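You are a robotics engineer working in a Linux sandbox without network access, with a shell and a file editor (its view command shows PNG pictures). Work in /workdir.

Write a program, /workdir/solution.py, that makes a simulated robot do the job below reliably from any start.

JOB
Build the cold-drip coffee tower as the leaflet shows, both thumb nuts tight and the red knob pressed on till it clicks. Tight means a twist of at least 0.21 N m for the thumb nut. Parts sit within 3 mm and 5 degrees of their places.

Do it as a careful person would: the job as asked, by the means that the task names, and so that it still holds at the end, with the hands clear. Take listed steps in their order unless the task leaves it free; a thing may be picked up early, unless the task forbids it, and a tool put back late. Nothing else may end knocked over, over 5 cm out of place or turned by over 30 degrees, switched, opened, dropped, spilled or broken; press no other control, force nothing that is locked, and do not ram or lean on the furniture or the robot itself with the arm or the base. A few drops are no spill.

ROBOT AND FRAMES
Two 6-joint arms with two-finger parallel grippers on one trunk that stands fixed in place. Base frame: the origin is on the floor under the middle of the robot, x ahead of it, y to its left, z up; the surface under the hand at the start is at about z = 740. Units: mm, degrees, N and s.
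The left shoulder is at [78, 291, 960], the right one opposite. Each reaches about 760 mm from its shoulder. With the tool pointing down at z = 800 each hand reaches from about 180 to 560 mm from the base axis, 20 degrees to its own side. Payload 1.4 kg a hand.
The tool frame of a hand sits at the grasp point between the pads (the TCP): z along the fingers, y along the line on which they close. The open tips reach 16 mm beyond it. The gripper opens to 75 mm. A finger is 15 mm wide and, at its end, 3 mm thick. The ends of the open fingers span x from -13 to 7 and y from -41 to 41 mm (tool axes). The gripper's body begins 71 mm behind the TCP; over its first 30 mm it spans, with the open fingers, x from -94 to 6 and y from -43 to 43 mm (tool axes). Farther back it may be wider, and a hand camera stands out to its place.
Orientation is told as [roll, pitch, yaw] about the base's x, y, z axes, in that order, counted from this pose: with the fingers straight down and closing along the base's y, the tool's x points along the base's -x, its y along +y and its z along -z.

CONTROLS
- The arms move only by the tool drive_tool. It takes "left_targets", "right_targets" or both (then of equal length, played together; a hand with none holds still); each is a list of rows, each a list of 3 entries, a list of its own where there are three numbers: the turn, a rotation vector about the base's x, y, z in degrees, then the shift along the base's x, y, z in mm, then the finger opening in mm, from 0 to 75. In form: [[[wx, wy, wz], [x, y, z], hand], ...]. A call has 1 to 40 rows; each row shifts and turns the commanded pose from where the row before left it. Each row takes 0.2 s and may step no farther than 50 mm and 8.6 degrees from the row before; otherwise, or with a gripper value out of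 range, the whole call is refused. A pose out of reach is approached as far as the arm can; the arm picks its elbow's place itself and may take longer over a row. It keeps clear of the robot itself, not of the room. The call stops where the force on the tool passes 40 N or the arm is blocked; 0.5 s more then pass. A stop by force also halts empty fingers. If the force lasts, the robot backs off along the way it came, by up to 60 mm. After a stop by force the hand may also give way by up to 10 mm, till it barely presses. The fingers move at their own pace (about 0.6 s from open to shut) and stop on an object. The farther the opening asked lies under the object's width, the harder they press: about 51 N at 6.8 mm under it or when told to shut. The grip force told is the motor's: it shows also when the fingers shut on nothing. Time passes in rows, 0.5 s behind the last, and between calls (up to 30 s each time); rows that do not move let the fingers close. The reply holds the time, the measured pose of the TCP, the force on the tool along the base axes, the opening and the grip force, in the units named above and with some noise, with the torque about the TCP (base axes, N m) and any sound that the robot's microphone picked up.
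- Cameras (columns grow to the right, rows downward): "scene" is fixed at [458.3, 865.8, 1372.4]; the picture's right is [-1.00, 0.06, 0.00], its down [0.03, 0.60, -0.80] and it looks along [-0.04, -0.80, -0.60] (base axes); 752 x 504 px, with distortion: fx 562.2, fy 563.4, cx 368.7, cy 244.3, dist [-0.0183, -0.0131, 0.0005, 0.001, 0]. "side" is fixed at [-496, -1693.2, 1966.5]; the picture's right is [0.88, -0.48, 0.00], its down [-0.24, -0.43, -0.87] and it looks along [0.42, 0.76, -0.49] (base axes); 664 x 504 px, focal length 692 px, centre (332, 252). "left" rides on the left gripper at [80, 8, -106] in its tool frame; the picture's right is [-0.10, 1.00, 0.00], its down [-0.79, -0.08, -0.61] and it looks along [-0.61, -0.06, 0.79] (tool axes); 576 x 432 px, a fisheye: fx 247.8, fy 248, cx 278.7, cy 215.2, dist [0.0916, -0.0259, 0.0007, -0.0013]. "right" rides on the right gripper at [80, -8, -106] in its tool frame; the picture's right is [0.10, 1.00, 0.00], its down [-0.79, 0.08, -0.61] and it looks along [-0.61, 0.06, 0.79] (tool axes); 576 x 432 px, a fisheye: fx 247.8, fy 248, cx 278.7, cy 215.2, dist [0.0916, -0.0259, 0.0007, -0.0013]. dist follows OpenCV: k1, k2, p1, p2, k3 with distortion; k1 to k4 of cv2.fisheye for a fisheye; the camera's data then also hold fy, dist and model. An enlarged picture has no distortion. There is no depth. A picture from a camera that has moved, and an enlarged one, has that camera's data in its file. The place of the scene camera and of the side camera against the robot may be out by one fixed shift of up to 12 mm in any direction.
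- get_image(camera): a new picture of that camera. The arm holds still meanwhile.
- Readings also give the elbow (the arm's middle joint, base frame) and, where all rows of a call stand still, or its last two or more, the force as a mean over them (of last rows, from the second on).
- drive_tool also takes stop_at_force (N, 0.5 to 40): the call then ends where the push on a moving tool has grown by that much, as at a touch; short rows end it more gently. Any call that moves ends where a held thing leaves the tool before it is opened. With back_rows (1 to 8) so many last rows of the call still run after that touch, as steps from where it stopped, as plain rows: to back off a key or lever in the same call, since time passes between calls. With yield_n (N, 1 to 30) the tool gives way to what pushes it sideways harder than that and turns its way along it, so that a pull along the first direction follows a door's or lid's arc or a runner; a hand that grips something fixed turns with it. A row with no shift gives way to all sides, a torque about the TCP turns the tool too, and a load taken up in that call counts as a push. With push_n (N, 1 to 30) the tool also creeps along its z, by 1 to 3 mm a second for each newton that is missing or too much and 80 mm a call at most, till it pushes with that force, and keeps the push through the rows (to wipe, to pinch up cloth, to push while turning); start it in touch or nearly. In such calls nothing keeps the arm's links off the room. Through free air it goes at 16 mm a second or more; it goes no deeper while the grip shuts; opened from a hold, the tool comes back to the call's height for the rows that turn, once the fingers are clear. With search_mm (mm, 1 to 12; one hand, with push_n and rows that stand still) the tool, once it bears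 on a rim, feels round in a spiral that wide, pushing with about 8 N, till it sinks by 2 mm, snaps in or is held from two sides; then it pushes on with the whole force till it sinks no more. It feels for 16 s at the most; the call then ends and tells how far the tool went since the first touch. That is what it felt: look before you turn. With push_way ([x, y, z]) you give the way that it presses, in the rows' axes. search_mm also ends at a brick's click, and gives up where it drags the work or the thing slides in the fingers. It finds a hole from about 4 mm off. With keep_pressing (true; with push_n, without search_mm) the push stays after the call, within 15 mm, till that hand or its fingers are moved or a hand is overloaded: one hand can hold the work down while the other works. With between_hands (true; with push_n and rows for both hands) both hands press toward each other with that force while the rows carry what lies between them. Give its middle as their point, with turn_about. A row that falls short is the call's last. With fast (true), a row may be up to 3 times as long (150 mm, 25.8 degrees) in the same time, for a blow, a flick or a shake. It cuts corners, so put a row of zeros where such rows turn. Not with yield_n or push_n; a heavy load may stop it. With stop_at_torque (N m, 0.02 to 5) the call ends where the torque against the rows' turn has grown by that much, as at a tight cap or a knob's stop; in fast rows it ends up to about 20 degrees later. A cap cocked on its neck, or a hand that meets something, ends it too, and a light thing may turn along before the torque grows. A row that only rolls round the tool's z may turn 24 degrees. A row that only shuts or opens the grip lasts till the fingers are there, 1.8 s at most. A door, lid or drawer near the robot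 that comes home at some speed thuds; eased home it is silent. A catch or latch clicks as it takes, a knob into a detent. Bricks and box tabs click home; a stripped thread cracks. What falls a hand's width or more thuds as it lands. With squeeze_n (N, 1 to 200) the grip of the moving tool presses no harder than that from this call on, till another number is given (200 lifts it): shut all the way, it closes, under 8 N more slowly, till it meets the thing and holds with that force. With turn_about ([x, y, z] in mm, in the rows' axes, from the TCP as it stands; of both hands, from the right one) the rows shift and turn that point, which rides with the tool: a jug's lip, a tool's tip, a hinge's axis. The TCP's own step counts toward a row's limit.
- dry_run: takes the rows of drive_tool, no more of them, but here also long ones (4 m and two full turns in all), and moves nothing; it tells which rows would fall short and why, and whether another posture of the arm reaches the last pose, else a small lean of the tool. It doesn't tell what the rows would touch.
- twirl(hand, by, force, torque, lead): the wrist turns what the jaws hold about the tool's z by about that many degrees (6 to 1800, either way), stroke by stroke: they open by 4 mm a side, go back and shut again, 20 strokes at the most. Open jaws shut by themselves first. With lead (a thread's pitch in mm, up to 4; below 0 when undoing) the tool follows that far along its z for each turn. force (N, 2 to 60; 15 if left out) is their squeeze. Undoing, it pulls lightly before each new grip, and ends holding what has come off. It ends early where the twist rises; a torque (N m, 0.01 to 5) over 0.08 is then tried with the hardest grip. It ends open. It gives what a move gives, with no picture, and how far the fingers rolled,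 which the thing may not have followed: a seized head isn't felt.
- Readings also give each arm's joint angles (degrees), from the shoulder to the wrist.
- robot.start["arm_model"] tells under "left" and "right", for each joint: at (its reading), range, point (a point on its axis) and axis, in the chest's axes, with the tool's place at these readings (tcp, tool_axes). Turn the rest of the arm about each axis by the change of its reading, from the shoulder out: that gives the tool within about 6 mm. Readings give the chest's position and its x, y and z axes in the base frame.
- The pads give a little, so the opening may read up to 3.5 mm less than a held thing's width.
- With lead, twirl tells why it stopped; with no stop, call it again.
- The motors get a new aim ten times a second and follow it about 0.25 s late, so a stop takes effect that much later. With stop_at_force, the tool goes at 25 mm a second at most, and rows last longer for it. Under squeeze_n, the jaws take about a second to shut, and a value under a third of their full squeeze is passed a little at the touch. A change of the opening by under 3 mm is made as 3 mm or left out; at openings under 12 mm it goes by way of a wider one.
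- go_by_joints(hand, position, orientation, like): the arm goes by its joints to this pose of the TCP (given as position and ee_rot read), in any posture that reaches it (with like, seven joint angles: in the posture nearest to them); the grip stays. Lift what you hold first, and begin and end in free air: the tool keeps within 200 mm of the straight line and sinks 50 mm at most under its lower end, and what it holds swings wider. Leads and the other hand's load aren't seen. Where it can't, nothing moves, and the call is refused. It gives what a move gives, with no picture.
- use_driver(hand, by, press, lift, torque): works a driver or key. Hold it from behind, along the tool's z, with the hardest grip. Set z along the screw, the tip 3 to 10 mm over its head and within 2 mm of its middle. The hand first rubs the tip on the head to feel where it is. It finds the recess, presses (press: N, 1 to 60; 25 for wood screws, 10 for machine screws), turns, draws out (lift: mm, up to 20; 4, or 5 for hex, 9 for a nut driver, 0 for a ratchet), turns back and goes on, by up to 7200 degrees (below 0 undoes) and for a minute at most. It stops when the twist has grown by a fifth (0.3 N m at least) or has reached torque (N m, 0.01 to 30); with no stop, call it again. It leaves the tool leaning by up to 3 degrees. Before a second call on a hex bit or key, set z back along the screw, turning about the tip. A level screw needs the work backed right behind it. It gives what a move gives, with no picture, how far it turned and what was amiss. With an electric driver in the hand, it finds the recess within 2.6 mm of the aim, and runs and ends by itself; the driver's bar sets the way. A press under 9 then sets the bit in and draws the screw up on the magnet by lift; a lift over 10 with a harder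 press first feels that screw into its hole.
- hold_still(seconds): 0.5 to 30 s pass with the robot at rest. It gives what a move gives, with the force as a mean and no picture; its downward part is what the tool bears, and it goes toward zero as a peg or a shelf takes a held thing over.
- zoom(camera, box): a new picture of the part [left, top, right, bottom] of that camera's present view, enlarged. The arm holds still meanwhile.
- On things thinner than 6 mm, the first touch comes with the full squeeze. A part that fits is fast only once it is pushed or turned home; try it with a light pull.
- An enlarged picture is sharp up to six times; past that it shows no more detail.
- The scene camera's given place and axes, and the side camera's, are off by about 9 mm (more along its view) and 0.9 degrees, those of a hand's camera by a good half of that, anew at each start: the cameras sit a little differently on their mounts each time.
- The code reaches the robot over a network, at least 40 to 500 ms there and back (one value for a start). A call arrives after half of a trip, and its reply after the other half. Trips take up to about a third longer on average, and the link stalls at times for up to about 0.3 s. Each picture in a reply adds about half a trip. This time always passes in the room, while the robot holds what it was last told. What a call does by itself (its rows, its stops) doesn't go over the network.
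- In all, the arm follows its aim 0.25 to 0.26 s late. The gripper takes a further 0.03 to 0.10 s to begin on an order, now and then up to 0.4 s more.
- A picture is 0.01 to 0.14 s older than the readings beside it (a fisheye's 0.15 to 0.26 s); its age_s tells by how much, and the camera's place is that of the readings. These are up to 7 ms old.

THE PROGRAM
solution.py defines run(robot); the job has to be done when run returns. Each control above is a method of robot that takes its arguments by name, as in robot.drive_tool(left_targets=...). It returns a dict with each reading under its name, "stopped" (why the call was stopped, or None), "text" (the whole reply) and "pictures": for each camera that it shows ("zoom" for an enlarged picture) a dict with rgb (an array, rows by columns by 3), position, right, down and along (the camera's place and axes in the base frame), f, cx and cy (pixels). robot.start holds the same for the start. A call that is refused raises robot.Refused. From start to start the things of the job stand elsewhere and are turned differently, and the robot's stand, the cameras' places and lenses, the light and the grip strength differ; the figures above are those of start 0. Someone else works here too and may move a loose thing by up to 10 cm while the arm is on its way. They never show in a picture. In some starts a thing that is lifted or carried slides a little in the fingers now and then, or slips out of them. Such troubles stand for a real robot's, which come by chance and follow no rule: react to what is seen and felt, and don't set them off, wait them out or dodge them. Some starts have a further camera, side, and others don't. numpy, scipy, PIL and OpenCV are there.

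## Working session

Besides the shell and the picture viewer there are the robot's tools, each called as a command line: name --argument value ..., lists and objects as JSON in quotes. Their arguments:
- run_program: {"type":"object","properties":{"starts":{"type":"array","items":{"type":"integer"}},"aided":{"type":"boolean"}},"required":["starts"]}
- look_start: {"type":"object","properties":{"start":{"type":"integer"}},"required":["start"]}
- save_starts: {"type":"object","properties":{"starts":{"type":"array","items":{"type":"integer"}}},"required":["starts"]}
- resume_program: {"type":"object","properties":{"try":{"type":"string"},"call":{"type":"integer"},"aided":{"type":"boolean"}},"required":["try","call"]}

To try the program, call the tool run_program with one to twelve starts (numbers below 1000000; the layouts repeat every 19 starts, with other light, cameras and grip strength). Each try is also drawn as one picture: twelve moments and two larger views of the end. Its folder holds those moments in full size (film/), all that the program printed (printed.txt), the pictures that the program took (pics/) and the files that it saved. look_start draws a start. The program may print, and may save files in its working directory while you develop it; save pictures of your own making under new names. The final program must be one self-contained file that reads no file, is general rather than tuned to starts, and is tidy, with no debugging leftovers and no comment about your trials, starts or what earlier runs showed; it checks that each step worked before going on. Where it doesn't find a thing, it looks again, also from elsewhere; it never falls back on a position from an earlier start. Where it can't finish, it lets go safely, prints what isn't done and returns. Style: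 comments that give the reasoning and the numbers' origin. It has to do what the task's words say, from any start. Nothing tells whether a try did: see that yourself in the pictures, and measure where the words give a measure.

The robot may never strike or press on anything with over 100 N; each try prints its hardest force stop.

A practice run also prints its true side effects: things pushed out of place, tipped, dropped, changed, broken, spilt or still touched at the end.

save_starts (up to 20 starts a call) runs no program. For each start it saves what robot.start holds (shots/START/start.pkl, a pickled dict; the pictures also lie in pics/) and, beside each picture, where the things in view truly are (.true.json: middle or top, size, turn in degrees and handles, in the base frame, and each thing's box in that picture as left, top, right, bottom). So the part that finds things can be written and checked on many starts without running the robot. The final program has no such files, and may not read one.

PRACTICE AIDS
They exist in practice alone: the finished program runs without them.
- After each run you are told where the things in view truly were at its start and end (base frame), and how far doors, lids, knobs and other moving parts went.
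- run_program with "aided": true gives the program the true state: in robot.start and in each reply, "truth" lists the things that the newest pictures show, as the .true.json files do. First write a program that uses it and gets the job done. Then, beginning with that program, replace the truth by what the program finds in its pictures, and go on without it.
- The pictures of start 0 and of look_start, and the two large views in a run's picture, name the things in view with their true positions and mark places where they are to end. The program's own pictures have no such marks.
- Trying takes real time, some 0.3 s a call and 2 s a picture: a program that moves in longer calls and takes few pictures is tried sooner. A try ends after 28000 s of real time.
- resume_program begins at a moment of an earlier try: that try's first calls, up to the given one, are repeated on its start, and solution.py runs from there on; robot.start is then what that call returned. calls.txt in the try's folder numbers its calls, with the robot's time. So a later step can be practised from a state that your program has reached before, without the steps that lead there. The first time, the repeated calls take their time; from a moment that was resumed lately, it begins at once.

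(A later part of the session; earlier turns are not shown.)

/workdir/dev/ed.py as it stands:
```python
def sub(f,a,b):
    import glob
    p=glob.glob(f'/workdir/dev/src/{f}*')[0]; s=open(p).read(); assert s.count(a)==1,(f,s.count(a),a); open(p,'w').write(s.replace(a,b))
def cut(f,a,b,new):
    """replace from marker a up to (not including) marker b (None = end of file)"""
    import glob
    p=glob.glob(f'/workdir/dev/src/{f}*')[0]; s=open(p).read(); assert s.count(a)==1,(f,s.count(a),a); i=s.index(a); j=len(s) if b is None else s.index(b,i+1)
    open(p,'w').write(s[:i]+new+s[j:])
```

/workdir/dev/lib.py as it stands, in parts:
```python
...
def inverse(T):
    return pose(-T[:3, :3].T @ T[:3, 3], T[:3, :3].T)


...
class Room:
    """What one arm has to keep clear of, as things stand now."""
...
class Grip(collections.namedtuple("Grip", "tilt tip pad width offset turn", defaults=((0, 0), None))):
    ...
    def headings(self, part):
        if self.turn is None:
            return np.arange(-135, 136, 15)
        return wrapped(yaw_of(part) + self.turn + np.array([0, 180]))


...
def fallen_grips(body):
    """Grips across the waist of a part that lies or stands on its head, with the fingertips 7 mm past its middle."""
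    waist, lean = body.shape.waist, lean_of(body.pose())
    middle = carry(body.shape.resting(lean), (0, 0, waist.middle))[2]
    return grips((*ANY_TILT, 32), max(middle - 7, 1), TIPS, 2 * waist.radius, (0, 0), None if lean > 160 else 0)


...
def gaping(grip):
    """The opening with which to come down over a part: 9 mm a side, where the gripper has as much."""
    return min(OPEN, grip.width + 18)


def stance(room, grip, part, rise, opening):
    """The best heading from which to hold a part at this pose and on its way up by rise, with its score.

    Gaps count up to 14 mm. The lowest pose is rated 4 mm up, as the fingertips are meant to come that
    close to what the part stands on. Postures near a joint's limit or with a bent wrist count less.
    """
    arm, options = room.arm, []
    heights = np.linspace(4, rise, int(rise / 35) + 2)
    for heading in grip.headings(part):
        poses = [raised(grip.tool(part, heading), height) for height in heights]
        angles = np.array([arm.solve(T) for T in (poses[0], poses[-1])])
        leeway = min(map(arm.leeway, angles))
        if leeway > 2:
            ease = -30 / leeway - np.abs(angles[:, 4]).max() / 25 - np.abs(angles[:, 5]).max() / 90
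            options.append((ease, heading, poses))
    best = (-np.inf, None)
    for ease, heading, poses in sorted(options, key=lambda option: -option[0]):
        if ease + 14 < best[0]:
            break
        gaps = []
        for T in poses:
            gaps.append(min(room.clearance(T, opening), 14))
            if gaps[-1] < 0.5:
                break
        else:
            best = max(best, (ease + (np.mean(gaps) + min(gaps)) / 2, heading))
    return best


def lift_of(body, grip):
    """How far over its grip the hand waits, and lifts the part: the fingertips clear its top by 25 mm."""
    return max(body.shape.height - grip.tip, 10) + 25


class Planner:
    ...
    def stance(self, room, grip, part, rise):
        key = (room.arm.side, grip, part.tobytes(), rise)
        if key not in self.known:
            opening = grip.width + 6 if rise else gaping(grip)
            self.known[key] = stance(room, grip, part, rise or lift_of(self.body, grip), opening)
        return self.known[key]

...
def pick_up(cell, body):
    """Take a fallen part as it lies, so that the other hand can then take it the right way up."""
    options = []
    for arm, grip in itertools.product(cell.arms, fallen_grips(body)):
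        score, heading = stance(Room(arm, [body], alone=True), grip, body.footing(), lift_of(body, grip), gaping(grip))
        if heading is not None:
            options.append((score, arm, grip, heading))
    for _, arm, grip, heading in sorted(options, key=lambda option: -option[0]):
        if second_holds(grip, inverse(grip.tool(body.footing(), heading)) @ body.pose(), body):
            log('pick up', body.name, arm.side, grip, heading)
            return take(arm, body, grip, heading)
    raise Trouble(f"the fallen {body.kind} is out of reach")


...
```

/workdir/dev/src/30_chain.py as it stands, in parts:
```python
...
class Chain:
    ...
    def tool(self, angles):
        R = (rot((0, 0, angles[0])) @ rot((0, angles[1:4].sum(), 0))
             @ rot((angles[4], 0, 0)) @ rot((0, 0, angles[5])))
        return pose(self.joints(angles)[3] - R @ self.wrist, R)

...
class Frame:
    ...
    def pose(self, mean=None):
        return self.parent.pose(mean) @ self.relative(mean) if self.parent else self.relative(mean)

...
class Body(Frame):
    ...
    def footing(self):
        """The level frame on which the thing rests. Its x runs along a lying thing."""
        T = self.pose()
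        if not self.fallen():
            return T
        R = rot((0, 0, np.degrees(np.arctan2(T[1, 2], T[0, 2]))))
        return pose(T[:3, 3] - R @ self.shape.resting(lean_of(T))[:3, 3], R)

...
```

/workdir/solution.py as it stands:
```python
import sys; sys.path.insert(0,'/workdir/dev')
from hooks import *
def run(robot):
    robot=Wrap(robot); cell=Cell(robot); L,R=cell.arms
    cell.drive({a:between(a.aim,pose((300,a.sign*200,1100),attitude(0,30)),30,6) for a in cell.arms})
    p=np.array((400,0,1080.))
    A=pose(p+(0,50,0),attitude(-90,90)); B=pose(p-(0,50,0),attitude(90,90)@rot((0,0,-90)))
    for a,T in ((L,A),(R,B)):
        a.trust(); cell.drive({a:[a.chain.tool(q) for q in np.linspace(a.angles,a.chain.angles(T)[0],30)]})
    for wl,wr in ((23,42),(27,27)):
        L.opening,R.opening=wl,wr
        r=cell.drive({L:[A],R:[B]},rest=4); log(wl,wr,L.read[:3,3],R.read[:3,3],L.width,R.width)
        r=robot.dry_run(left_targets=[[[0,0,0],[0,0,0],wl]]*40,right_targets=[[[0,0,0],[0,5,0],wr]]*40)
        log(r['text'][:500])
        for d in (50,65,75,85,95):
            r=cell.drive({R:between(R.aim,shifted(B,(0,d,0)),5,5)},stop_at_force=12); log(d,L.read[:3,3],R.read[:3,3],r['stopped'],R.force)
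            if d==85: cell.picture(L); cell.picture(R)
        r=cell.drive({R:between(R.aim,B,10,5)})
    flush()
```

```bash
cd /workdir; cat dev/src/80_tower.py
```

```text
# ---------------------------------------------------------------------------
# Putting parts on the tower. The fits leave half a millimetre and the chamfers
# catch one more, so each entry is steered by both hands' cameras.
# ---------------------------------------------------------------------------

def measure_tower(cell, view, but=None):
    """Fit the tower as one piece; if that fails, allow that it has been shoved."""
    base = cell.bodies["base"]
    parts = [body for body in cell.tower() if body.kind not in ("base", "mesh") and body is not but]
    for shift in (0, 4, 15):
        base.doubt(shift, shift / 2)
        if cell.measure(view, base, least=0.5 + shift / 100, riders=parts):
            return True
    return False


class Fitting:
    """The held part on its way down through its gates."""

    DRIVEN = False      # whether the part needs more than its weight to go home

    def __init__(self, arm, heading):
        self.arm, self.cell, self.body, self.heading = arm, arm.cell, arm.held, heading
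        self.step, self.base = STEPS[self.body.name], arm.cell.bodies["base"]
        self.support = self.cell.bodies[self.step.gates[0][0]]
        self.waiting = self.tool(self.step.gates[0][1] + 20)

    def withdraw(self):
        """Lift the hand straight up, to where it waited over the first gate."""
        arm = self.arm
        arm.trust()
        arm.go(raised(arm.pose(), max(self.waiting[2, 3] - arm.pose()[2, 3], 0)), step=10, stop_at_force=GUARD)

    def axis(self, height):
        """The point, at this height over the table, on the axis of what the part is to go on or in."""
        foot = STEPS[self.support.name].foot if self.support is not self.base else 0
        return carry(self.support.pose(), (self.step.x, 0, height - foot))

    def place(self, height):
        """The part's pose with its foot at this height on the axis."""
        return pose(self.axis(height), self.base.pose()[:3, :3])

    def tool(self, height):
        return self.arm.placing(self.place(height), self.heading)

    def foot(self):
        return self.body.pose()[:3, 3]

    def height(self):
        return self.foot()[2] - TABLE

    def frame(self, gate, wide=True):
        """Points round the gate and the part over it. A wide frame takes in both rods, as one alone is ambiguous."""
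        radius, top = max(self.body.shape.radius + 8, 35), min(self.body.shape.height + 10, 70)
        rods = carry(self.base.pose(), rectangle(-ROD - 10, ROD + 10, -5, 5, min(gate, ROD_TOP) - 25))
        return np.vstack([ring(radius, z) + self.axis(gate) for z in (-25, 5, top)] + [rods] * wide)

    def inspect(self, gate, doubt=0.7):
        """Measure the part against the tower with both cameras."""
        self.base.doubt(0.6, 0.4)
        seen = False
        for arm in (self.cell.other(self.arm), self.arm):
            view = self.cell.closeup(arm, np.vstack([self.frame(gate, arm is not self.arm), self.body.bounds(5)]))
            if measure_tower(self.cell, view):
                if self.support is not self.base:
                    self.cell.measure(view, self.support, most=4)
                seen |= measure_held(view, self.body, 0 if seen else doubt)
        log('inspect', self.foot() - self.axis(gate), 'lean', round(lean_of(self.body.pose()), 1), 'yaw', wrapped(yaw_of(self.body.pose()) - yaw_of(self.base.pose()), 180).round(1))
        if not seen:
            raise Trouble(f"the {self.body.kind} is not as it should be in the fingers")

    def centre(self, gate, over):
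        """Bring the foot over the gate. Each small move ends a little off by chance, so it may take a few."""
        for _ in range(5):
            miss = self.axis(gate) - self.foot() + (0, 0, over)
            if np.linalg.norm(miss * (1, 1, 0.3)) < 0.5:
                return
            self.arm.nudge(miss * 0.8, self.foot())
            log('centre', self.foot() - self.axis(gate))

    def square(self, gate):
        """Bring the part upright just over the gate, as the cameras see it."""
        for count in range(3):
            distance, angle = gap(self.arm.pose(), self.tool(gate + 4))
            if distance < 4 and angle < 1.3 + 0.3 * count:
                break
            self.arm.settle(self.tool(gate + 4), within=1, tries=2)
            self.inspect(gate)
        self.centre(gate, 2)

    def enter(self, gate):
        """Take the foot through a gate. A part that lands on the rim is lifted again, never forced."""
        sink = min(4.5, gate - self.step.foot + 1)
        for _ in range(10):
            self.square(gate)
            reply = self.arm.nudge(self.axis(gate - sink) - self.foot(), self.foot(), stop_at_force=GUARD)
            log('down', self.foot() - self.axis(gate), reply[self.arm.side + '_contact_force'])
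            self.inspect(gate)
            if self.height() < gate - min(2.2, sink - 2):
                return
            self.arm.nudge((0, 0, sink + 3.5), self.foot())
            self.inspect(gate)
        raise Trouble(f"the {self.body.kind} does not go in")

    def lower(self, height):
        """Go on down what guides the part, to this height."""
        for _ in range(4):
            self.arm.trust()
            reply = self.arm.go(self.tool(height), step=5, stop_at_force=GUARD)
            log('lowered', self.foot() - self.axis(height), reply[self.arm.side + '_contact_force'])
            if self.height() < height + 2.5:
                return
        raise Trouble(f"the {self.body.kind} sticks on its way down")

    def busy(self):
        """Poses that the working hand will pass through."""
        return [self.tool(height) for height in np.linspace(self.step.foot, self.step.gates[0][1] + 40, 4)]

    def post(self, gate, busy):
        """Send the other hand to watch the gate, or else out of the way."""
        other = self.cell.other(self.arm)
        if not watch(other, self.frame(gate, False), busy):
            log('no observer')
            park(other)

    def pass_gates(self):
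        for count, (name, gate) in enumerate(self.step.gates):
            if count:
                self.lower(gate + 6)
            self.support = self.cell.bodies[name]
            self.post(gate, self.busy())
            self.inspect(gate, 2 if count else 4)
            if not count and self.has_slid():
                raise Trouble(f"the {self.body.kind} has slid in the fingers")
            self.enter(gate)

    def has_slid(self):
        """Whether the hand is too far off its planned pose to be sure of its room. Round the valve rod there is plenty."""
        distance, angle = gap(self.tool(0), self.arm.grip.tool(self.place(0), self.heading))
        return self.body.kind != "valve" and (distance > 6 or angle > 8)

    def seat(self):
        """Lower the part till it rests."""
        self.lower(self.step.foot + 2)
        for _ in range(3):
            reply = self.arm.nudge((0, 0, self.step.foot - 2 - self.height()), self.foot(), stop_at_force=6)
            log('seated', self.foot() - self.axis(self.step.foot), reply[self.arm.side + '_contact_force'])
            if self.height() < self.step.foot + 0.7:
                break

    def rest(self):
        """The part's place on its support."""
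        return inverse(self.support.pose()) @ pose(self.axis(self.step.foot), self.support.pose()[:3, :3])

    def let_go(self):
        rise = max(self.step.gates[0][1] + 12 - self.step.foot, lift_of(self.body, self.arm.grip))
        self.base.doubt(0.5, 0.3)
        release(self.arm, self.support, self.rest(), np.full(6, 0.3), rise)

    def find(self):
        """Measure the loose part at its place, with an open mind. It counts as lost if it is not about there."""
        cell, body = self.cell, self.body
        body.put(self.support, self.rest(), [1.5, 1.5, 3, 3, 3, 1])
        self.base.doubt(0.6, 0.4)
        for moved in (False, True):
            if moved:
                watch(cell.other(self.arm), body.bounds(5))
            seen = False
            for arm in (cell.other(self.arm), self.arm):
                view = cell.closeup(arm, np.vstack([self.frame(self.step.foot, arm is not self.arm), body.bounds(5)]))
                seen |= measure_tower(cell, view, but=body) and cell.measure(view, body, least=0.5)
            log('check', seen, twist_between(self.rest(), body.relative()), np.sqrt(np.diag(cell.belief.cov)[body.slot]))
            if seen and self.height() > self.step.foot - 3:     # a lower fit has taken the support for the part
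                return True
        body.lose()
        return False

    def in_place(self):
        """The task's 3 mm and 5 degrees. What it sits in centres the part, so only height and lean can be wrong."""
        return self.height() < self.step.foot + 3 and lean_of(self.body.pose()) < 5

    def regrip(self):
        """Take hold of the part again where it sits on the tower."""
        arm, body = self.arm, self.body
        T, lift = arm.grip.tool(self.place(self.height()), self.heading), lift_of(body, arm.grip)
        arm.jaws(gaping(arm.grip))
        arm.trust()
        arm.go(raised(T, lift), step=10, stop_at_force=GUARD)
        grasp(arm, body, arm.grip, inverse(body.pose()) @ T, (0, 0, -lift))

    def complete(self):
        """Finish the step, with the part held over its first gate or already on the tower."""
        if self.arm.held:
            self.pass_gates()
        elif self.DRIVEN or not self.in_place():
            self.regrip()
        else:
            return
        self.seat()
        self.let_go()
        if not (self.find() and self.in_place()):
            raise Trouble(f"the {self.body.kind} does not sit in its place")


class Screwing(Fitting):
    """A thumb nut. The strokes are the program's own, as only it knows where the tool's axis truly is."""

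    DRIVEN = True
    LEAD = 1.25 / 360   # mm per degree of the M8 thread
    START = 219.5       # the nut drops to this height before its thread takes
    FREE = 1950         # degrees that it surely turns freely, of the 2150 from there to the shelf
    TIGHT = 0.29        # N m; the task's 0.21 and 0.08 for the error of the reading. The tower spins at 0.6.

    def __init__(self, arm, heading):
        super().__init__(arm, heading)
        room = Room(arm, [self.body], alone=True)

        def possible(heading):
            T = self.hand(heading, self.START)
            return arm.leeway(arm.solve(T)) > 1.2 and abs(arm.solve(T)[5]) < 110 and room.clearance(T, 38) > 2

        # A stroke runs clockwise seen from above, over 150 degrees at the most.
        first = last = heading
        for _ in range(30):
            first += 5 * (first - last < 150 and possible(first + 5))
            last -= 5 * (first - last < 150 and possible(last - 5))
        self.first, self.span = first, max(first - last, 30)
        self.turned, self.drag = 0, [0.03]
        log('stroke', first, last)

    def hand(self, heading, height):
        return self.arm.grip.tool(pose(self.axis(height)), heading)

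    def sweep(self, start, end, press=0.0, rest=3):
        """Turn the hand about the rod between two points of the stroke. Returns whether nothing stopped it."""
        arm, turns = self.arm, np.linspace(start, end, int(abs(end - start) / 7.5) + 2)
        path = [arm.chain.tool(arm.solve(self.hand(self.first - turn, self.height() - press))) for turn in turns]
        reply = self.cell.drive({arm: between(arm.aim, path[0], 5, 6) + path[1:]}, rest)
        log('sweep', start, end, arm.force, arm.twist, arm.width)
        return not reply["stopped"]

    def go_back(self, end, turned):
        """Open at this point of the stroke, having turned so far; return to its beginning and measure the nut."""
        arm, cell = self.arm, self.cell
        height = max(min(self.height(), self.START) - turned * self.LEAD, self.step.foot)
        self.turned += turned
        arm.held = None
        arm.jaws(38)
        self.body.put(self.base, pose((self.step.x, 0, height)), [0.2, 0.2, 0.5, 0.3, 0.3, 0.1])
        arm.trust()
        self.sweep(end, 0)
        self.base.doubt(0.6, 0.4)
        for each in (cell.other(arm), arm):
            view = cell.closeup(each, self.frame(ROD_TOP, each is not arm))
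            if measure_tower(cell, view):
                cell.measure(view, self.body, least=0.5)
        log('nut at', self.body.relative()[:3, 3], self.turned, yaw_of(self.base.pose()))
        arm.settle(self.hand(self.first, self.height()), tries=2)

    def stroke(self, squeeze, step, patience):
        """Grip and turn by steps, till the twist has been up for so many of them. Returns the highest twist."""
        arm, end, twists = self.arm, 0, [0]
        arm.jaws(0, squeeze_n=squeeze)
        if not arm.holds():
            arm.jaws(38)
            self.body.lose()
            raise Trouble("the nut is not on its rod")
        while end < self.span and sum(twist > 0.1 for twist in twists) < patience and max(twists) < self.TIGHT:
            # For a second after a turn, the wrist's own friction still shows in the twist.
            last, end = end, min(end + step, self.span)
            if not self.sweep(last, end, *((2.5, 8) if squeeze == HARDEST else (1, 3))):
                break
            twists.append(arm.twist - np.median(self.drag))
            if twists[-1] < 0.1:
                self.drag.append(arm.twist)
        self.go_back(end, end)
        return max(twists)

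    def seat(self):
        """Run the nut down and tighten it. On the shelf, its twist grows by 0.017 N m per degree."""
        self.arm.nudge((0, 0, min(self.START - 1 - self.height(), 0)), self.foot(), stop_at_force=6)
        self.post(ROD_TOP, [self.hand(self.first - turn, self.START) for turn in np.linspace(0, self.span, 6)])
        self.go_back(self.first - self.heading, 0)
        while self.turned < 1.6 * self.FREE:
            # Pads that slip on a seated nut soon walk off it, so the steps are short where it may be home.
            near = self.turned + self.span > self.FREE or self.height() - self.span * self.LEAD < self.step.foot + 1
            if self.stroke(SQUEEZE, 20 if near else self.span, 1) > 0.1 and near:
                break
        for _ in range(5):
            twist = self.stroke(HARDEST, 4, 6)
            log('twist', twist, self.body.relative()[2, 3])
            if twist >= self.TIGHT and self.height() < self.step.foot + 2:
                return
        raise Trouble("the nut does not come tight")

    def let_go(self):
        self.arm.trust()
        self.arm.go(raised(self.arm.pose(), 30), step=10, rest=0)


class Pressing(Fitting):
    """The knob. It slides onto the valve rod freely but for the last 2 mm."""

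    DRIVEN = True
    MOST = 33   # N; push fits need 30 at the most, and a call stops at 40

    def seat(self):
        arm, cell = self.arm, self.cell
        self.lower(self.step.foot + 3)
        eased, since = raised(arm.aim, -2.5), len(cell.sounds)

        def clicked():
            return any(word in sound for sound in cell.sounds[since:] for word in ("snap", "click"))

        for _ in range(30):
            if clicked() or arm.force[2] > self.MOST:
                break
            # The soft arm turns part of a push aside, which could tip the tower, so it gives way to that.
            stopped = arm.nudge((*np.clip(0.4 * arm.force[:2], -1.5, 1.5), -2), self.foot(), rest=3)["stopped"]
            log('press', arm.force, self.height())
            if stopped:
                eased = arm.aim
                break
        cell.drive({arm: between(arm.aim, eased, 5, 6)})
        if not clicked():
            raise Trouble("the knob does not click")


def way_onto(cell, name):
    """A step's place on the tower, and how high over it the part has to come in."""
    step = STEPS[name]
    return cell.bodies["base"].pose() @ pose((step.x, 0, step.foot)), step.gates[0][1] + 12 - step.foot


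def mount_plan(cell, name):
    """The plan for this step, or None; and a function that plans it from any other start.

    Of two equal parts, the one that is easier to take gets the step's name.
    """
    (goal, rise), options = way_onto(cell, name), []
    for body in cell.things():
        if body.kind == cell.bodies[name].kind and body not in cell.tower():
            planner = Planner(cell, body)
            plan = planner.best(body.pose(), goal, rise)
            options.append((plan.score if plan else -gap(body.pose(), goal)[0], plan, planner))
    _, plan, planner = max(options, key=lambda option: option[0])
    cell.rename(planner.body, name)
    return plan, lambda start: planner.best(start, goal, rise)


def fetch(cell, name):
    """Get the step's part into a hand that can take it to its place. Returns that arm and its heading there."""
    for arm in cell.arms:
        if arm.held:
            heading = stance(Room(arm, [arm.held], alone=True), arm.grip, *way_onto(cell, name), arm.grip.width + 6)[1]
            if heading is None:
                raise Trouble(f"the {arm.side} arm cannot take the {arm.held.kind} to its place")
            return arm, heading
    for _ in range(3):
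        plan, finish = mount_plan(cell, name)
        if plan:
            log('plan', name, round(plan.score, 1), plan.arm.side, plan[2:])
            take(plan.arm, cell.bodies[name], plan.grip, plan.take)
            return plan.arm, plan.give
        relocate(cell, cell.bodies[name], finish=finish)
    raise Trouble(f"no arm can take the {cell.bodies[name].kind} to its place")


def mount(cell, name):
    """Put a part in its place. One that slips over the tower may well drop onto its place all the same."""
    arm, heading = fetch(cell, name)
    fitting = {"nut": Screwing, "knob": Pressing}.get(arm.held.kind, Fitting)(arm, heading)
    bring(arm, fitting.waiting, *fitting.busy())
    for tries_left in (2, 1, 0):
        try:
            return fitting.complete()
        except Trouble as trouble:
            log('TROUBLE fitting', trouble)
            fitting.withdraw()
            if not tries_left or (arm.held and fitting.has_slid()) or (fitting.body.lost and not fitting.find()):
                raise


# ---------------------------------------------------------------------------
# The job
# ---------------------------------------------------------------------------

def free_hands(cell):
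    """Stand any held part on the table, the right way up. The valve rod cannot stand, so it stays in the hand."""
    for arm in cell.arms:
        if arm.held and arm.grip not in usual_grips(arm.held):
            hand_over(arm)
    for arm in cell.arms:
        if arm.held and arm.held.kind != "valve":
            put_aside(arm)


def tidy(cell, name):
    """Before a step: find what is lost, right what has fallen, and have the bare base at its site."""
    free_hands(cell)
    for body in cell.bodies.values():
        if body.lost:
            seek(cell, body)
        if body.fallen() and (body.kind != "valve" or name == "valve"):
            pick_up(cell, body)
            free_hands(cell)
    if len(cell.tower()) == 1 and not at_site(cell):
        move_base(cell)


def carry_out(cell, name):
    """Do one step; after a mishap, sort things out and begin it again."""
    for tries_left in reversed(range(10)):
        checkpoint(cell, name)  # dev
        try:
            tidy(cell, name)
            return mount(cell, name)
        except Trouble as trouble:
            log('TROUBLE', name, trouble)
            if not tries_left or cell.bodies[name] in cell.tower():
                raise


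def clear_away(arm):
    """Take the hand out of the way. A part that it still holds is put aside, or at least lowered till it touches."""
    with contextlib.suppress(Trouble):
        if arm.held:
            put_aside(arm)
    with contextlib.suppress(Trouble):
        if arm.held:
            drop = arm.held.middle()[2] - TABLE
            arm.trust()
            arm.go(raised(arm.pose(), -drop), step=5, stop_at_force=6)
            release(arm, None, arm.held.pose(), ON_TABLE, drop)
        park(arm)


def run(robot):
    cell, steps = Cell(robot), list(STEPS)
    try:
        survey(cell)
        while steps:
            carry_out(cell, steps[0])
            log('DONE', steps[0])
            steps.pop(0)
    except Trouble as trouble:
        print(f"Stopped: {trouble}. Not done: {', '.join(steps)}.")
    for arm in cell.arms:
        clear_away(arm)
```

```bash
cd /workdir; cat dev/src/45_search.py dev/src/65_survey.py
```

```text
# ---------------------------------------------------------------------------
# Finding things: pictures are laid flat on level planes, where a standing
# part shows as circles of known size and height round a known colour.
# ---------------------------------------------------------------------------

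# Per kind: circles (radius, height); rings on which its colour is sampled; that colour as log
# brightness, red over green and green over blue, each against the wooden top; and its spread.
SIGNS = {
    "base": ([(32.5, 20), (29.6, 20)], [(24, 18), (42, 18)], (0.2, -0.16, -0.2), (0.3, 0.08, 0.1)),
    "shelf": ([(19.7, 12)], [(24, 12)], (-0.43, 0.05, -0.08), (0.25, 0.08, 0.1)),
    "long": ([(9, 110)], [(2, 42), (2, 78)], (-0.88, -0.14, -0.24), (0.3, 0.1, 0.12)),
    "short": ([(9, 80)], [(2, 28), (2, 64)], (-0.62, 0.17, 0.8), (0.35, 0.12, 0.3)),
    "carafe": ([(28.1, 39), (28.1, 57.5), (27, 74)], [(28, 50)], (-0.08, -0.04, -0.03), (0.25, 0.07, 0.08)),
    "cup": ([(28.4, 54), (28.4, 64)], [(28, 58)], (-0.2, 0.18, -0.11), (0.3, 0.17, 0.08)),
    "reservoir": ([(28.4, 64), (28.4, 76)], [(28, 70)], (-0.15, -0.23, -0.36), (0.3, 0.13, 0.18)),
    "mesh": ([(24, 3), (20, 3), (6.3, 28)], [(15, 3)], (-0.2, -0.18, -0.24), (0.25, 0.08, 0.1)),
    "disc": ([(27.5, 16), (3.5, 16)], [(23, 16), (7, 16)], (0.03, -0.14, -0.19), (0.3, 0.08, 0.1)),
    "collar": ([(27.5, 16), (15.5, 16)], [(22, 16)], (0.28, -0.15, -0.18), (0.3, 0.08, 0.1)),
    "lid": ([(27.5, 16), (5.3, 16)], [(22, 16), (12, 16)], (-0.57, -0.19, -0.23), (0.25, 0.08, 0.1)),
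    "nut": ([(14, 12), (4.5, 12)], [(10, 12)], (-0.25, 0.05, 0.5), (0.35, 0.08, 0.2)),
    "knob": ([(12, 12)], [(7, 12)], (-0.35, 0.55, -0.25), (0.3, 0.25, 0.12)),
    "valve": ([], [(1, 40), (1, 80)], (-0.15, -0.17, -0.22), (0.35, 0.1, 0.12)),
}
WHITE = ((0.25, -0.16, -0.2), (0.3, 0.08, 0.1))


def tint(colour):
    return np.stack([colour.mean(axis=-1), colour[..., 0] - colour[..., 1], colour[..., 1] - colour[..., 2]], axis=-1)


def wood_tint(view):
    """The tint of the top, which is the one large warm area; or None if it hardly shows."""
    tints = tint(view.image[::6, ::6]).reshape(-1, 3)
    wood = tints[np.abs(tints[:, 1] + tints[:, 2] - 0.55) < 0.27]
    return np.median(wood, axis=0) if len(wood) > 50 else None


def likeness(tints, expected, spread):
    return np.exp(-0.5 * (((tints - expected) / spread) ** 2).mean(axis=-1))


class Search:
    """Scores from 0 to 1, over a grid on the table, for kinds of part standing there."""

    STEP = 1.5

    def __init__(self, kinds, x0=140, x1=780, y0=-660, y1=660):
        self.grid = np.stack(np.meshgrid(np.arange(x0, x1, self.STEP), np.arange(y0, y1, self.STEP)), axis=-1)
        # Per kind, over the views: the best score, the sum of scores and their number.
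        self.tallies = {kind: np.zeros((3, *self.grid.shape[:2]), np.float32) for kind in (*kinds, "paper")}
        self.views = []

    def kernel(self, radius):
        """A soft ring that sums to one, and the doubled normals on it."""
        line = np.arange(-int(radius / self.STEP) - 2, int(radius / self.STEP) + 3) * self.STEP
        offsets = np.stack(np.meshgrid(line, line), axis=-1)
        distance = np.linalg.norm(offsets, axis=-1, keepdims=True) + 1e-9
        weights = np.exp(-0.5 * ((distance[..., 0] - radius) / 0.8) ** 2)
        return weights / weights.sum(), doubled(offsets / distance)

    def add(self, view):
        back = inverse(view.camera.pose())
        self.views.append((view, back))
        coarse = carry(back, np.pad(self.grid[::16, ::16], ((0, 0), (0, 0), (0, 1)), constant_values=TABLE))
        rows, columns = np.nonzero(view.lens.shows(coarse) & (np.linalg.norm(coarse, axis=-1) < 700))
        wood = wood_tint(view)
        if len(rows) == 0 or wood is None:
            return
        window = tuple(slice(max(16 * index.min() - 32, 0), 16 * index.max() + 32) for index in (rows, columns))
        table = carry(back, np.pad(self.grid[window], ((0, 0), (0, 0), (0, 1)), constant_values=TABLE))
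        table, up = table.astype(np.float32), back[:3, 2].astype(np.float32)

        @functools.cache
        def level(z):
            image = sample(view.image, view.lens.pixels(table + z * up))
            return tint(image) - wood, edge_field(image, 0.03)

        @functools.cache
        def circle(radius, z):
            weights, normals = self.kernel(radius)
            return sum(cv2.filter2D(level(z)[1][..., i], -1, weights * normals[..., i]) for i in (0, 1))

        @functools.cache
        def shown(z):
            """How many steps inside the picture's border a point of this level lies."""
            inside = view.lens.shows(table + z * up).astype(np.uint8)
            return cv2.distanceTransform(inside, cv2.DIST_L2, 3)

        for kind, tally in self.tallies.items():
            if kind == "paper":
                score, seen = likeness(level(3)[0], *WHITE), shown(3) > 0
            else:
                circles, rings, colour, spread = SIGNS[kind]
                alike = [likeness(cv2.filter2D(level(z)[0], -1, self.kernel(r)[0]), colour, spread) for r, z in rings]
                score = np.maximum(np.mean([circle(*each) for each in circles], axis=0), 0) * np.min(alike, axis=0)
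                # Views agree only to some 3 mm, so each lends its score to the neighbourhood.
                score = blurred(cv2.dilate(score, np.ones((4, 4))), 1.5)
                seen = shown(circles[0][1]) > 0.85 * circles[0][0] / self.STEP
            tally[0][window] = np.maximum(tally[0][window], score * seen)
            tally[1][window] += score * seen
            tally[2][window] += seen

    def score(self, kind):
        """A blend of the best view and the mean: a thing may be hidden in some views, but shows in more than one."""
        best, total, count = self.tallies[kind]
        return (best + 2 * total / (count + 0.5)) / 3

    def candidates(self, kind, allowed=True, count=5):
        """The best few places for this kind, as score, x and y."""
        score, found = self.score(kind) * allowed, []
        for _ in range(count):
            best = np.unravel_index(score.argmax(), score.shape)
            found.append((float(score[best]), *self.grid[best]))
            score[np.linalg.norm(self.grid - self.grid[best], axis=-1) < 25] = 0
        return found

    def rack(self, allowed=True):
        """The score, x, y and turn of the rack, from the row of four spacers that stand on it."""
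        scores = {kind: self.score(kind) * allowed for kind in ("long", "short")}
        best = (0, 0, 0, 0)
        for yaw in np.arange(0, 360, 2):
            way = rot((0, 0, yaw))[:2, 0] / self.STEP
            total = sum(cv2.warpAffine(scores[name.split()[0]], np.c_[np.eye(2), -slot * way], self.grid.shape[1::-1],
                                       flags=cv2.INTER_NEAREST) for name, slot in RACK_SLOTS.items() if name != "valve")
            place = np.unravel_index(total.argmax(), total.shape)
            best = max(best, (total[place] / 4, *self.grid[place], yaw))
        return best

    def best_pose(self, shape, poses, blur=3):
        """Of these poses, the one at which the shape's edges agree best with the views, to within blur mm."""
        agreement = np.zeros(len(poses))
        for view, back in self.views:
            if view.lens.shows(carry(back, [T[:3, 3] for T in poses])).any():
                for i, T in enumerate(back @ np.array(poses)):
                    points, ways = shape.edges(inverse(T)[:3, 3], 8)
                    pixels, normals, _ = view.draw(T, points, ways)
                    shown = view.lens.shows(carry(T, points))
                    within = blur * view.lens.focal[0] / 400        # 400 mm is the usual distance
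                    agreement[i] += view.agreement(pixels[None], normals, within)[0, shown].sum()
        return poses[agreement.argmax()]

    def stand(self, shape, x, y):
        """The pose of a part that stands here: a slab's turn is read from its edges."""
        if shape.slab is None:
            return upright(x, y)
        return self.best_pose(shape, [upright(x, y, yaw) for yaw in range(0, 180, 3)])

    def leaflet(self):
        """The x of the leaflet's foot and the y of its left end.

        Its foot is a 420 mm line with paper behind, wood before and wood past its left end. Pale
        parts beside it can pass for paper, so its sloping sides have the last word on the y.
        """
        paper = self.score("paper")
        behind, before, length, beside = (int(size / self.STEP) for size in (20, 20, 420, 60))
        kernel = np.zeros((length + beside, before + behind))
        kernel[:length, before:], kernel[:length, :before], kernel[length:, before:] = 1, -1, -2
        score = cv2.filter2D(paper, -1, kernel / length / behind, anchor=(before, length), borderType=0)
        score[(self.grid[..., 0] < 450) | (self.grid[..., 1] > 400)] = 0       # a white table stands on the left
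        x, y = self.grid[np.unravel_index(score.argmax(), score.shape)]
        sheet = self.best_pose(SHAPES["leaflet"], [upright(x, y - 210 + dy) for dy in range(-120, 61, 3)], blur=6)
        return x, sheet[1, 3] + 210


# ---------------------------------------------------------------------------
# The first look round: calibrate the cameras and arms, and find everything
# ---------------------------------------------------------------------------

# Where the left hand stops (x, y, z, heading, tilt); the right one mirrors it. The fingertips
# stay 50 mm over the rods' tops, and the pictures cover the top from its front edge to the wall.
STOPS = [(280, 170, 1030, -15, 8), (390, 150, 1060, 0, 20), (450, 220, 1050, 0, 38), (370, 400, 1050, 0, 20),
         (270, 400, 1030, -20, 6)]
ON_TABLE = np.array([1, 1, 0.02, 0.01, 0.01, 1])    # a standing thing is free only to slide and turn


def calibrate_fingers(cell, arm):
    """Measure where the camera really sits against the fingers."""
    arm.fingers.shape = fingers_shape(arm.width)
    tips = [(x, side * (arm.width / 2 + 16), z) for x, z in ((6, 28), (0, -25)) for side in (1, -1)]
    view = cell.closeup(arm, carry(arm.pose(), tips))
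    return cell.measure(view, arm.fingers, least=0.7)


def tour(cell):
    """Take each hand round its stops. Returns per stop the whole picture and two enlarged ones."""
    stops = []
    for x, y, z, heading, tilt in STOPS:
        for arm in cell.arms:
            arm.trust()
        cell.drive({arm: between(arm.aim, pose((x, arm.sign * y, z), attitude(arm.sign * heading, tilt)), 30, 6)
                    for arm in cell.arms}, rest=3)
        for arm in cell.arms:
            middle = int(arm.camera.lens.centre[0])     # the picture's upper part is clear of the fingers
            stops.append([cell.picture(arm, box) for box in
                          (None, [middle - 175, 0, middle + 10, 185], [middle - 10, 0, middle + 175, 185])])
    return stops


def calibrate_arms(cell, stops):
    """Find the base, and learn the joints' errors from how it looks at the stops."""
    base, guesses = cell.bodies["base"], []
    for whole, *_ in stops:
        cell.recall(whole.reads)
        search = Search(["base"], 220, 680, -260, 260)
        search.add(whole)
        guesses += [(*candidate, search, whole) for candidate in search.candidates("base")[:1]]
    for _, x, y, search, first in sorted(guesses, key=lambda guess: -guess[0])[:5]:
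        cell.recall(first.reads)
        base.put(None, search.stand(base.shape, x, y), ON_TABLE * (25, 25, 1, 1, 1, 5))
        fit = cell.compare(first, base)
        if fit and fit.quality > 0.65 and fit.share > 0.5:
            break
    else:
        raise Trouble("the base is not in sight")
    # The better a stop shows the base, the sooner it comes, so that the poor ones meet a tight guess.
    for _, _, _, _, whole in [(0, 0, 0, 0, first)] + sorted(guesses, key=lambda guess: -guess[0]):
        cell.recall(whole.reads)
        cell.measure(whole, base)


def credit(cell, body, views):
    """How well the body fits the views where it is now thought to stand, from 0 to 1."""
    qualities = []
    for view in views:
        cell.recall(view.reads)
        if view.lens.shows(carry(inverse(view.camera.pose()), body.middle())):
            fit = cell.compare(view, body)
            if fit and fit.share > 0.4:
                qualities.append(fit.quality)
    best = sorted(qualities)[-3:]       # something that is not yet known may hide it in the other views
    return sum(best) / (len(best) + 0.15)


def identify(cell, body, search, views, allowed):
    """Put the body at the candidate that fits best, if any is convincing."""
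    for other in cell.things():
        if other is not body and other.parent is None and other.kind != "leaflet":
            allowed = allowed & (other.distance(search.grid) > min(body.shape.radius, 28) - 4)
    rated = []
    candidates = search.candidates(body.kind, allowed, 3)
    for score, x, y in candidates:
        if score > max(0.1, 0.6 * candidates[0][0]):
            T = search.stand(body.shape, x, y)
            body.put(None, T, ON_TABLE * 3)
            rated.append((score, credit(cell, body, views), T))
    body.lose()
    score, fit, T = max(rated, key=lambda each: each[0] + 2 * each[1], default=(0, 0, None))
    if score + 2 * fit < 1.4:
        return False
    body.put(None, T, ON_TABLE * 5)
    return True


def identify_rack(cell, search, views, allowed):
    """Put the rack, and what stands on it, at the first of a few candidates where the spacers fit."""
    rack, parts = cell.bodies["rack"], [cell.bodies[name] for name in RACK_SLOTS]
    for _ in range(3):
        _, x, y, yaw = search.rack(allowed)
        rack.put(None, upright(x, y, yaw), ON_TABLE * (4, 4, 1, 1, 1, 2))
        for body in parts:
            body.put(rack, pose((RACK_SLOTS[body.name], 0, 10)), ON_TABLE * 0.7)
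        log('rack', x, y, yaw, [round(credit(cell, body, views), 2) for body in parts])
        if np.mean([credit(cell, body, views) for body in parts]) > 0.5:
            return
        allowed = allowed & (rack.distance(search.grid) > 0)
    raise Trouble("the rack with the spacers is not in sight")


def furnish(cell, foot, left):
    """Place the leaflet by the x of its foot and the y of its left end, and with it the room.

    The leaflet stands 400 mm from the top's front edge and 200 mm from the wall. The top ends
    520 mm to its left, and another job's kit and leaflet begin 70 mm to its right.
    """
    cell.bodies["leaflet"].put(None, upright(foot, left - 210), ON_TABLE * (5, 5, 1, 1, 1, 0.5))
    top_x, top_z = foot + LEAFLET_TOP[0], TABLE + LEAFLET_TOP[1]
    cell.fixtures += [Hull([(x, y, z) for y in (-900, left + 4) for x, z in
                            ((foot - 4, TABLE), (top_x - 4, top_z + 4), (foot + 200, top_z), (foot + 200, TABLE))]),
                      Hull(rectangle(foot + 195, foot + 300, -900, 900, TABLE, 1600)),
                      Hull(rectangle(foot - 400, foot, -900, left - 510, TABLE, TABLE + 90))]
    cell.bounds = (foot - 400, foot, left - 470, left + 520)
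    # An upright hand reaches a rod's top only within 370 mm of its arm's swivel, so the tower
    # is built near the robot and across it, with the base 12 mm or more inside the front edge.
    cell.site = upright(max(298, foot - 400 + 62), 0, 90)


def find_all(cell, stops):
    views = [view for _, *enlarged in stops for view in enlarged]
    search = Search([kind for kind in SIGNS if kind not in ("base", "valve")])
    for view in views:
        cell.recall(view.reads)
        search.add(view)
    furnish(cell, *search.leaflet())
    allowed = cell.on_top(search.grid)
    identify_rack(cell, search, views, allowed)
    # The boldest kinds come first, so that faint ones need not be told from them.
    for name in ("knob", "nut 1", "nut 2", "collar", "lid", "disc", "shelf 1", "shelf 2", "mesh",
                 "reservoir", "cup", "carafe"):
        identify(cell, cell.bodies[name], search, views, allowed)
    for view in views:
        cell.recall(view.reads)
        for body in cell.things():
            if body.kind not in ("leaflet", "rack", "valve"):
                cell.measure(view, body, least=0.65, most=4)


def survey(cell):
    """Calibrate, and find the things on the top. A part that is not found stays without a place."""
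    # The hands rise from their start just over the rods. Two openings tell how far the camera is from the fingers.
    for opening in (30, OPEN):
        for arm in cell.arms:
            arm.opening = opening
        cell.drive({arm: between(arm.aim, pose((*arm.aim[:2, 3], 1050), attitude(0, 18)), 20, 6)
                    for arm in cell.arms}, rest=4)
        for arm in cell.arms:
            calibrate_fingers(cell, arm)
    stops = tour(cell)
    reads = {arm: arm.read for arm in cell.arms}
    calibrate_arms(cell, stops)
    find_all(cell, stops)
    cell.recall(reads)
```

```bash
cd /workdir; cat dev/hooks.py dev/c0.py dev/sol_run.py dev/build.py dev/lg.sh dev/sv.py dev/ed.py
```

```text
"""dev-only instrumentation"""
import lib, pickle, os, time, json, builtins
from lib import *
np.set_printoptions(precision=2,suppress=True,linewidth=200)
G=dict(n=0,calls=0,t=0,truth=None,views=[],save=True,t0=time.time(),raw=False)
class Wrap:
    def __init__(s,robot): s._r=robot; s.start=robot.start; s.Refused=robot.Refused; G['truth']=robot.start.get('truth')
    def __getattr__(s,k):
        f=getattr(s._r,k)
        def g(**kw):
            r=f(**kw); G['calls']+=1; G['t']=r.get('t',G['t']); G['last']=r
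            if r.get('truth'): G['truth']=r['truth']
            if r.get('stopped'): log('STOPPED',k,r['stopped'])
            for key in r:
                if 'sound' in key or 'hear' in key:
                    if r[key]: log('SOUND',key,r[key])
            if 'short' in r.get('text','') and k=='drive_tool': log('SHORT',r['text'][-300:])
            return r
        return g
def log(*a):
    with open("log.txt","a") as f: builtins.print(f"[{G['calls']} t{G['t']:.0f} r{time.time()-G['t0']:.0f}]",*a,file=f)
lib.log=log; lib.G=G
_vi=View.__init__
def vi(s,camera,picture,reads):
    _vi(s,camera,picture,reads); flush(); s.picture=picture; G['n']+=1; s.n=G['n']; s.marks=[]; s.notes=[]; G['view']=s; s.call=G['calls']
View.__init__=vi
def flush():
    v=G.pop('view',None)
    if v is None or not G['save']: return
    os.makedirs('v',exist_ok=True)
    im=(255*(v.picture['rgb']/255.)**.7).astype(np.uint8)
    for px,col in v.marks:
        for u,c in zip(px,col):
            if np.abs(u).max()<3000: cv2.circle(im,(int(u[0]*8),int(u[1]*8)),6,c,-1,cv2.LINE_AA,3)
    if v.camera.parent: im=im[::-1,::-1].copy()
    for i,t in enumerate([f'{v.n} c{v.call} {v.camera.parent.side}']+v.notes): cv2.putText(im,t,(4,16+16*i),0,.5,(255,255,0),1,cv2.LINE_AA)
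    cv2.imwrite(f'v/{v.n:03d}.jpg',im[:,:,::-1],[1,88])
    if G['raw'] and hasattr(v,'snap'): pickle.dump(dict(picture=v.picture,**v.snap),open(f'v/{v.n:03d}.pkl','wb'))
def snap(v,cell):
    v.snap=dict(camera=v.camera.parent.side,pose=v.camera.pose(),mount=v.camera.relative(),rest=v.camera.rest,truth=G['truth'],
            bodies={n:b.pose() for n,b in cell.bodies.items() if not b.lost},arms={a.side:(a.pose(),a.read,a.width) for a in cell.arms},tag=G.get('tag'))
_fit=View.fit
def fit(s,T,cov,points,ways,*a,**k):
    f=_fit(s,T,cov,points,ways,*a,**k)
    tw=np.linalg.solve(f[0]+np.linalg.inv(cov+1e-6*np.eye(6)),f[1])
    px,n,sl=s.draw(nudged(T,tw),points,ways); off,sure=s.nearest_edges(px,n,1.)
    s.marks.append((px,[(0,255,0) if w>.5 else (255,0,255) for w in sure])); G['tw']=tw; G['np']=len(points); G['rms']=np.sqrt((sure*off**2).sum()/(sure.sum()+1e-6)); G['fit']=f
    return f
View.fit=fit
_m=Cell.measure
def measure(s,view,body,*a,**k):
    G['cell']=s; G['fit']=None
    r=_m(s,view,body,*a,**k)
    f=G['fit']
    if view and G['raw']: snap(view,s)
    if f is not None:
        t=f"{getattr(body,'name','fingers')} {'ok' if r else 'BAD'} q{f[2]:.2f} s{f[3]:.1f} n{G['np']} d{G['tw'][:3].round(1)} {G['tw'][3:].round(1)}"
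        view.notes.append(t)
        if G.get('verbose',1): log('  v',view.n,view.camera.parent.side[0].upper(),t)
    return r
Cell.measure=measure
NAMES={'dripper base':'base','long spacer':'long','short spacer':'short','walnut shelf':'shelf','coffee carafe':'carafe','filter cup':'cup','mesh filter':'mesh','shower disc':'disc','seat collar':'collar','water reservoir':'reservoir','valve rod':'valve','reservoir lid':'lid','thumb nut':'nut','red knob':'knob'}
def truth_bodies(truth):
    out={}
    for t in truth:
        k=NAMES.get(t['name'])
        if k is None: continue
        n=k if k not in('long','short','shelf','nut') else f"{k} {1+sum(x.split()[0]==k for x in out)}"
        out[n]=t
    return out
def put_truth(cell,only=None,sig=1.0):
    for n,t in truth_bodies(G['truth']).items():
        if only and n not in only: continue
        b=cell.bodies[n]; c=t['centre']; z=TABLE+(10 if b.kind in('long','short','valve') else 0)
        b.put(None,upright(c[0],c[1],t['yaw'],z),[sig,sig,.2,.1,.1,sig])
def truth_errors(cell,truth):
    """per body: distance to nearest truth of its kind after a best rigid alignment"""
    P=[];Q=[];N=[]
    for b in cell.things():
        c=[t for t in truth if NAMES.get(t['name'])==b.kind]
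        if c:
            p=b.middle(); t=min(c,key=lambda t:np.linalg.norm(p-t['centre'])); P.append(p[:2]);Q.append(t['centre'][:2]);N.append(b.name)
    P,Q=np.array(P),np.array(Q,float); k=np.linalg.norm(P-Q,axis=1)<35
    a,b=P[k]-P[k].mean(0),Q[k]-Q[k].mean(0); th=np.degrees(np.arctan2((a[:,0]*b[:,1]-a[:,1]*b[:,0]).sum(),(a*b).sum()))
    E=np.linalg.norm((P-P[k].mean(0))@rot((0,0,th))[:2,:2].T+Q[k].mean(0)-Q,axis=1)
    return f'shift{(Q[k]-P[k]).mean(0).round(1)} turn{th:.1f} '+' '.join(f'{n}:{e:.1f}' for n,e in zip(N,E))
def tinfo(kind):
    return [(t['centre'],t['yaw'],t['tilt']) for t in (G['truth'] or []) if NAMES.get(t['name'])==kind]
def checkpoint(cell,tag,extra=None):
    if tag in('seek','examine'):
        if not G['save']: return
        extra=(*extra,G['truth'])
    flush(); os.makedirs('cp',exist_ok=True); r=cell.robot; cell.robot=None
    try: pickle.dump((cell,tag,extra,G['calls'],G['n']),open(f"cp/{G['calls']:04d}.{tag if tag in('seek','examine') else 'pkl'}",'wb'))
    finally: cell.robot=r
    if tag not in('seek','examine'): log('CP',tag)
lib.checkpoint=checkpoint
def resume(robot,path):
    cell,tag,extra,G['calls'],G['n']=pickle.load(open(path,'rb')); cell.robot=robot; G['cell']=cell
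    for b in cell.bodies.values(): b.shape=SHAPES[b.kind]
    return cell,tag,extra
def dev_steps(cell,names,tries=1):
    import traceback
    for name in names:
        for i in range(tries):
            checkpoint(cell,name)
            try:
                if name=='base':
                    if not at_site(cell): move_base(cell)
                else: mount(cell,name)
                log('DONE',name,cell.bodies[name].middle(),'truth',tinfo(name.split()[0]),'base',tinfo('base')); break
            except Trouble as e:
                log('TROUBLE',name,e)
                if i==tries-1 or any(a.held for a in cell.arms): checkpoint(cell,'trouble'); return

def dev_run(robot,raw=False,cpfile=None,steps=None):
    """the real run(), with truth in the log"""
    robot=Wrap(robot); G['verbose']=0; G['raw']=raw
    _log=log
    def lg(*a):
        if a and a[0] in('DONE','SLIP','TROUBLE','found'):
            k=str(a[1]).split()[0]; a=a+('truth',tinfo(k),'base',tinfo('base'))
            G['verbose']=1
        _log(*a)
        if a and a[0]=='DONE' and G.get('truth') and G.get('cell'):
            c=G['cell']; off=[]
            for b in c.things():
                t=[x for x in G['truth'] if NAMES.get(x['name'])==b.kind]
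                if t and b.kind!='nut':
                    d=min(np.linalg.norm(b.middle()-x['centre']) for x in t)
                    if d>25: off.append((b.name,round(d)))
            tl=[(x['name'],x['tilt']) for x in G['truth'] if x['tilt']>3]
            if off or tl: _log('STALE',off,tl)
    lib.log=lg
    try:
        if cpfile:
            cell,tag,_=resume(robot,cpfile); G['verbose']=1; names=list(STEPS)
            for n in (steps or names[names.index(tag):]): carry_out(cell,n); lg('DONE',n)
        else: lib.run(robot)
    finally:
        flush(); import resource; u=resource.getrusage(0); _log('USAGE cpu',round(u.ru_utime+u.ru_stime),'MB',u.ru_maxrss//1024)
import sys,glob; sys.path.insert(0,'/workdir/dev')
from hooks import *
G['save']=False
def cp(run,n=None):
    fs=sorted(glob.glob(glob.glob(f'/workdir/runs/*{run}')[-1]+'/cp/*.pkl'))
    f=fs[-1] if n is None else [x for x in fs if int(x[-8:-4])<=n][-1]
    return resume(None,f)
def detail(room,T,opening=None):
    arm=room.arm; out={}
    for b in arm.cell.things():
        r=Room(arm,[x for x in arm.cell.things() if x is not b],alone=True); r.hulls=[]; c=r.clearance(T,opening)
        if c<30: out[b.name]=round(float(c),1)
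    r=Room(arm,arm.cell.things()); r.hulls=[]; out['other']=round(float(r.clearance(T,opening)),1)
    for i,h in enumerate(arm.cell.fixtures):
        r=Room(arm,arm.cell.things(),alone=True); r.hulls=[h]; c=r.clearance(T,opening)
        if c<30: out[f'fix{i}']=round(float(c),1)
    return out
import sys; sys.path.insert(0,'/workdir/dev')
from hooks import *
def run(robot):
    dev_run(robot,raw=True)
"""build.py: dev/lib.py (with log lines);  build.py final: also solution.py without them"""
import glob,sys,re
src=''.join(open(f).read().rstrip()+'\n\n\n' for f in sorted(glob.glob('/workdir/dev/src/*.py'))).rstrip()+'\n'
open('/workdir/dev/lib.py','w').write('log=checkpoint=lambda *a:None; G={}\n'+src)
if len(sys.argv)>1:
    out=[l for l in src.split('\n') if not re.match(r'\s*log\(',l) and not l.endswith('# dev')]
    open('/workdir/solution.py','w').write('\n'.join(out))
#!/bin/bash
# lg.sh RUN [grep-pattern]
cat $(ls -d /workdir/runs/*$1 | tail -1)/log.txt | sed -E 's/np\.(float|int)64//g; s/Grip\(tilt=//; s/, pad=[^)]*\), width=[0-9]+, offset=\(0, 0\), turn=None\)//; s/ +/ /g; s/\[ /[/g; s/([0-9]\.[0-9]{2})[0-9]+/\1/g; s/ t[0-9]+ r([0-9]+)\]/ r\1]/' | grep -E "${2:-.}" | cut -c1-${W:-170}
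#!/usr/bin/env python3
"""sv.py RUN n1 n2 ... | a-b : montage of overlay views"""
import sys,glob; sys.path.insert(0,'/workdir/dev')
from mont import *
run=glob.glob(f'/workdir/runs/*{sys.argv[1]}')[-1]; ns=[]
for a in sys.argv[2:]:
    ns+=list(range(int(a.split('-')[0]),int(a.split('-')[1])+1)) if '-' in a else [int(a)]
ims=[cv2.imread(f'{run}/v/{n:03d}.jpg') for n in ns]; ims=[i[:,:,::-1] for i in ims if i is not None]
cols=min(len(ims),3 if len(ims)<=6 else 4); mont(ims,cols=cols,size=576 if cols<=3 else 440)
def sub(f,a,b):
    import glob
    p=glob.glob(f'/workdir/dev/src/{f}*')[0]; s=open(p).read(); assert s.count(a)==1,(f,s.count(a),a); open(p,'w').write(s.replace(a,b))
def cut(f,a,b,new):
    """replace from marker a up to (not including) marker b (None = end of file)"""
    import glob
    p=glob.glob(f'/workdir/dev/src/{f}*')[0]; s=open(p).read(); assert s.count(a)==1,(f,s.count(a),a); i=s.index(a); j=len(s) if b is None else s.index(b,i+1)
    open(p,'w').write(s[:i]+new+s[j:])
```

```bash
cd /workdir; cat > /tmp/e1.py <<'EOF'
import sys; sys.path.insert(0,'/workdir/dev')
from ed import *
sub('70','''def stance(room, grip, part, rise, opening):
''','''def stance(room, grip, part, rise, opening, headings=None):
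''')
sub('70','''    for heading in grip.headings(part):
        poses = [raised''','''    for heading in headings or grip.headings(part):
        poses = [raised''')
cut('75','''    options = []
    for arm, grip in itertools.product(cell.arms, fallen_grips(body)):''','''    for _, arm, grip, heading in sorted(options''','''    options, footing = [], body.footing()
    for arm, grip in itertools.product(cell.arms, fallen_grips(body)):
        room = Room(arm, [body], alone=True)
        for heading in grip.headings(footing):
            score, _ = stance(room, grip, footing, lift_of(body, grip), gaping(grip), [heading])
            options += [(score, arm, grip, heading)] * bool(np.isfinite(score))
''')
sub('75','inverse(grip.tool(body.footing(), heading)) @ body.pose(), body)','inverse(grip.tool(footing, heading)) @ body.pose(), body)')
EOF
python3 /tmp/e1.py; python3 dev/build.py; ls runs/028_start23/cp | head -30; ls runs/021_start10/cp | head -30
```

```text
0041.pkl
0095.pkl
0126.pkl
0164.pkl
0206.pkl
0237.pkl
0271.pkl
0299.pkl
0330.pkl
0365.pkl
0397.pkl
0430.pkl
0506.pkl
0668.pkl
0872.pkl
0904.pkl
0964.pkl
1053.pkl
0041.pkl
0075.pkl
0122.pkl
0127.pkl
0149.pkl
0154.pkl
0189.pkl
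0193.pkl
0198.pkl
0243.pkl
0248.pkl
0273.pkl
0277.pkl
0304.pkl
0308.pkl
0337.pkl
0341.pkl
0398.pkl
0402.pkl
0435.pkl
0439.pkl
0475.pkl
0479.pkl
0505.pkl
```

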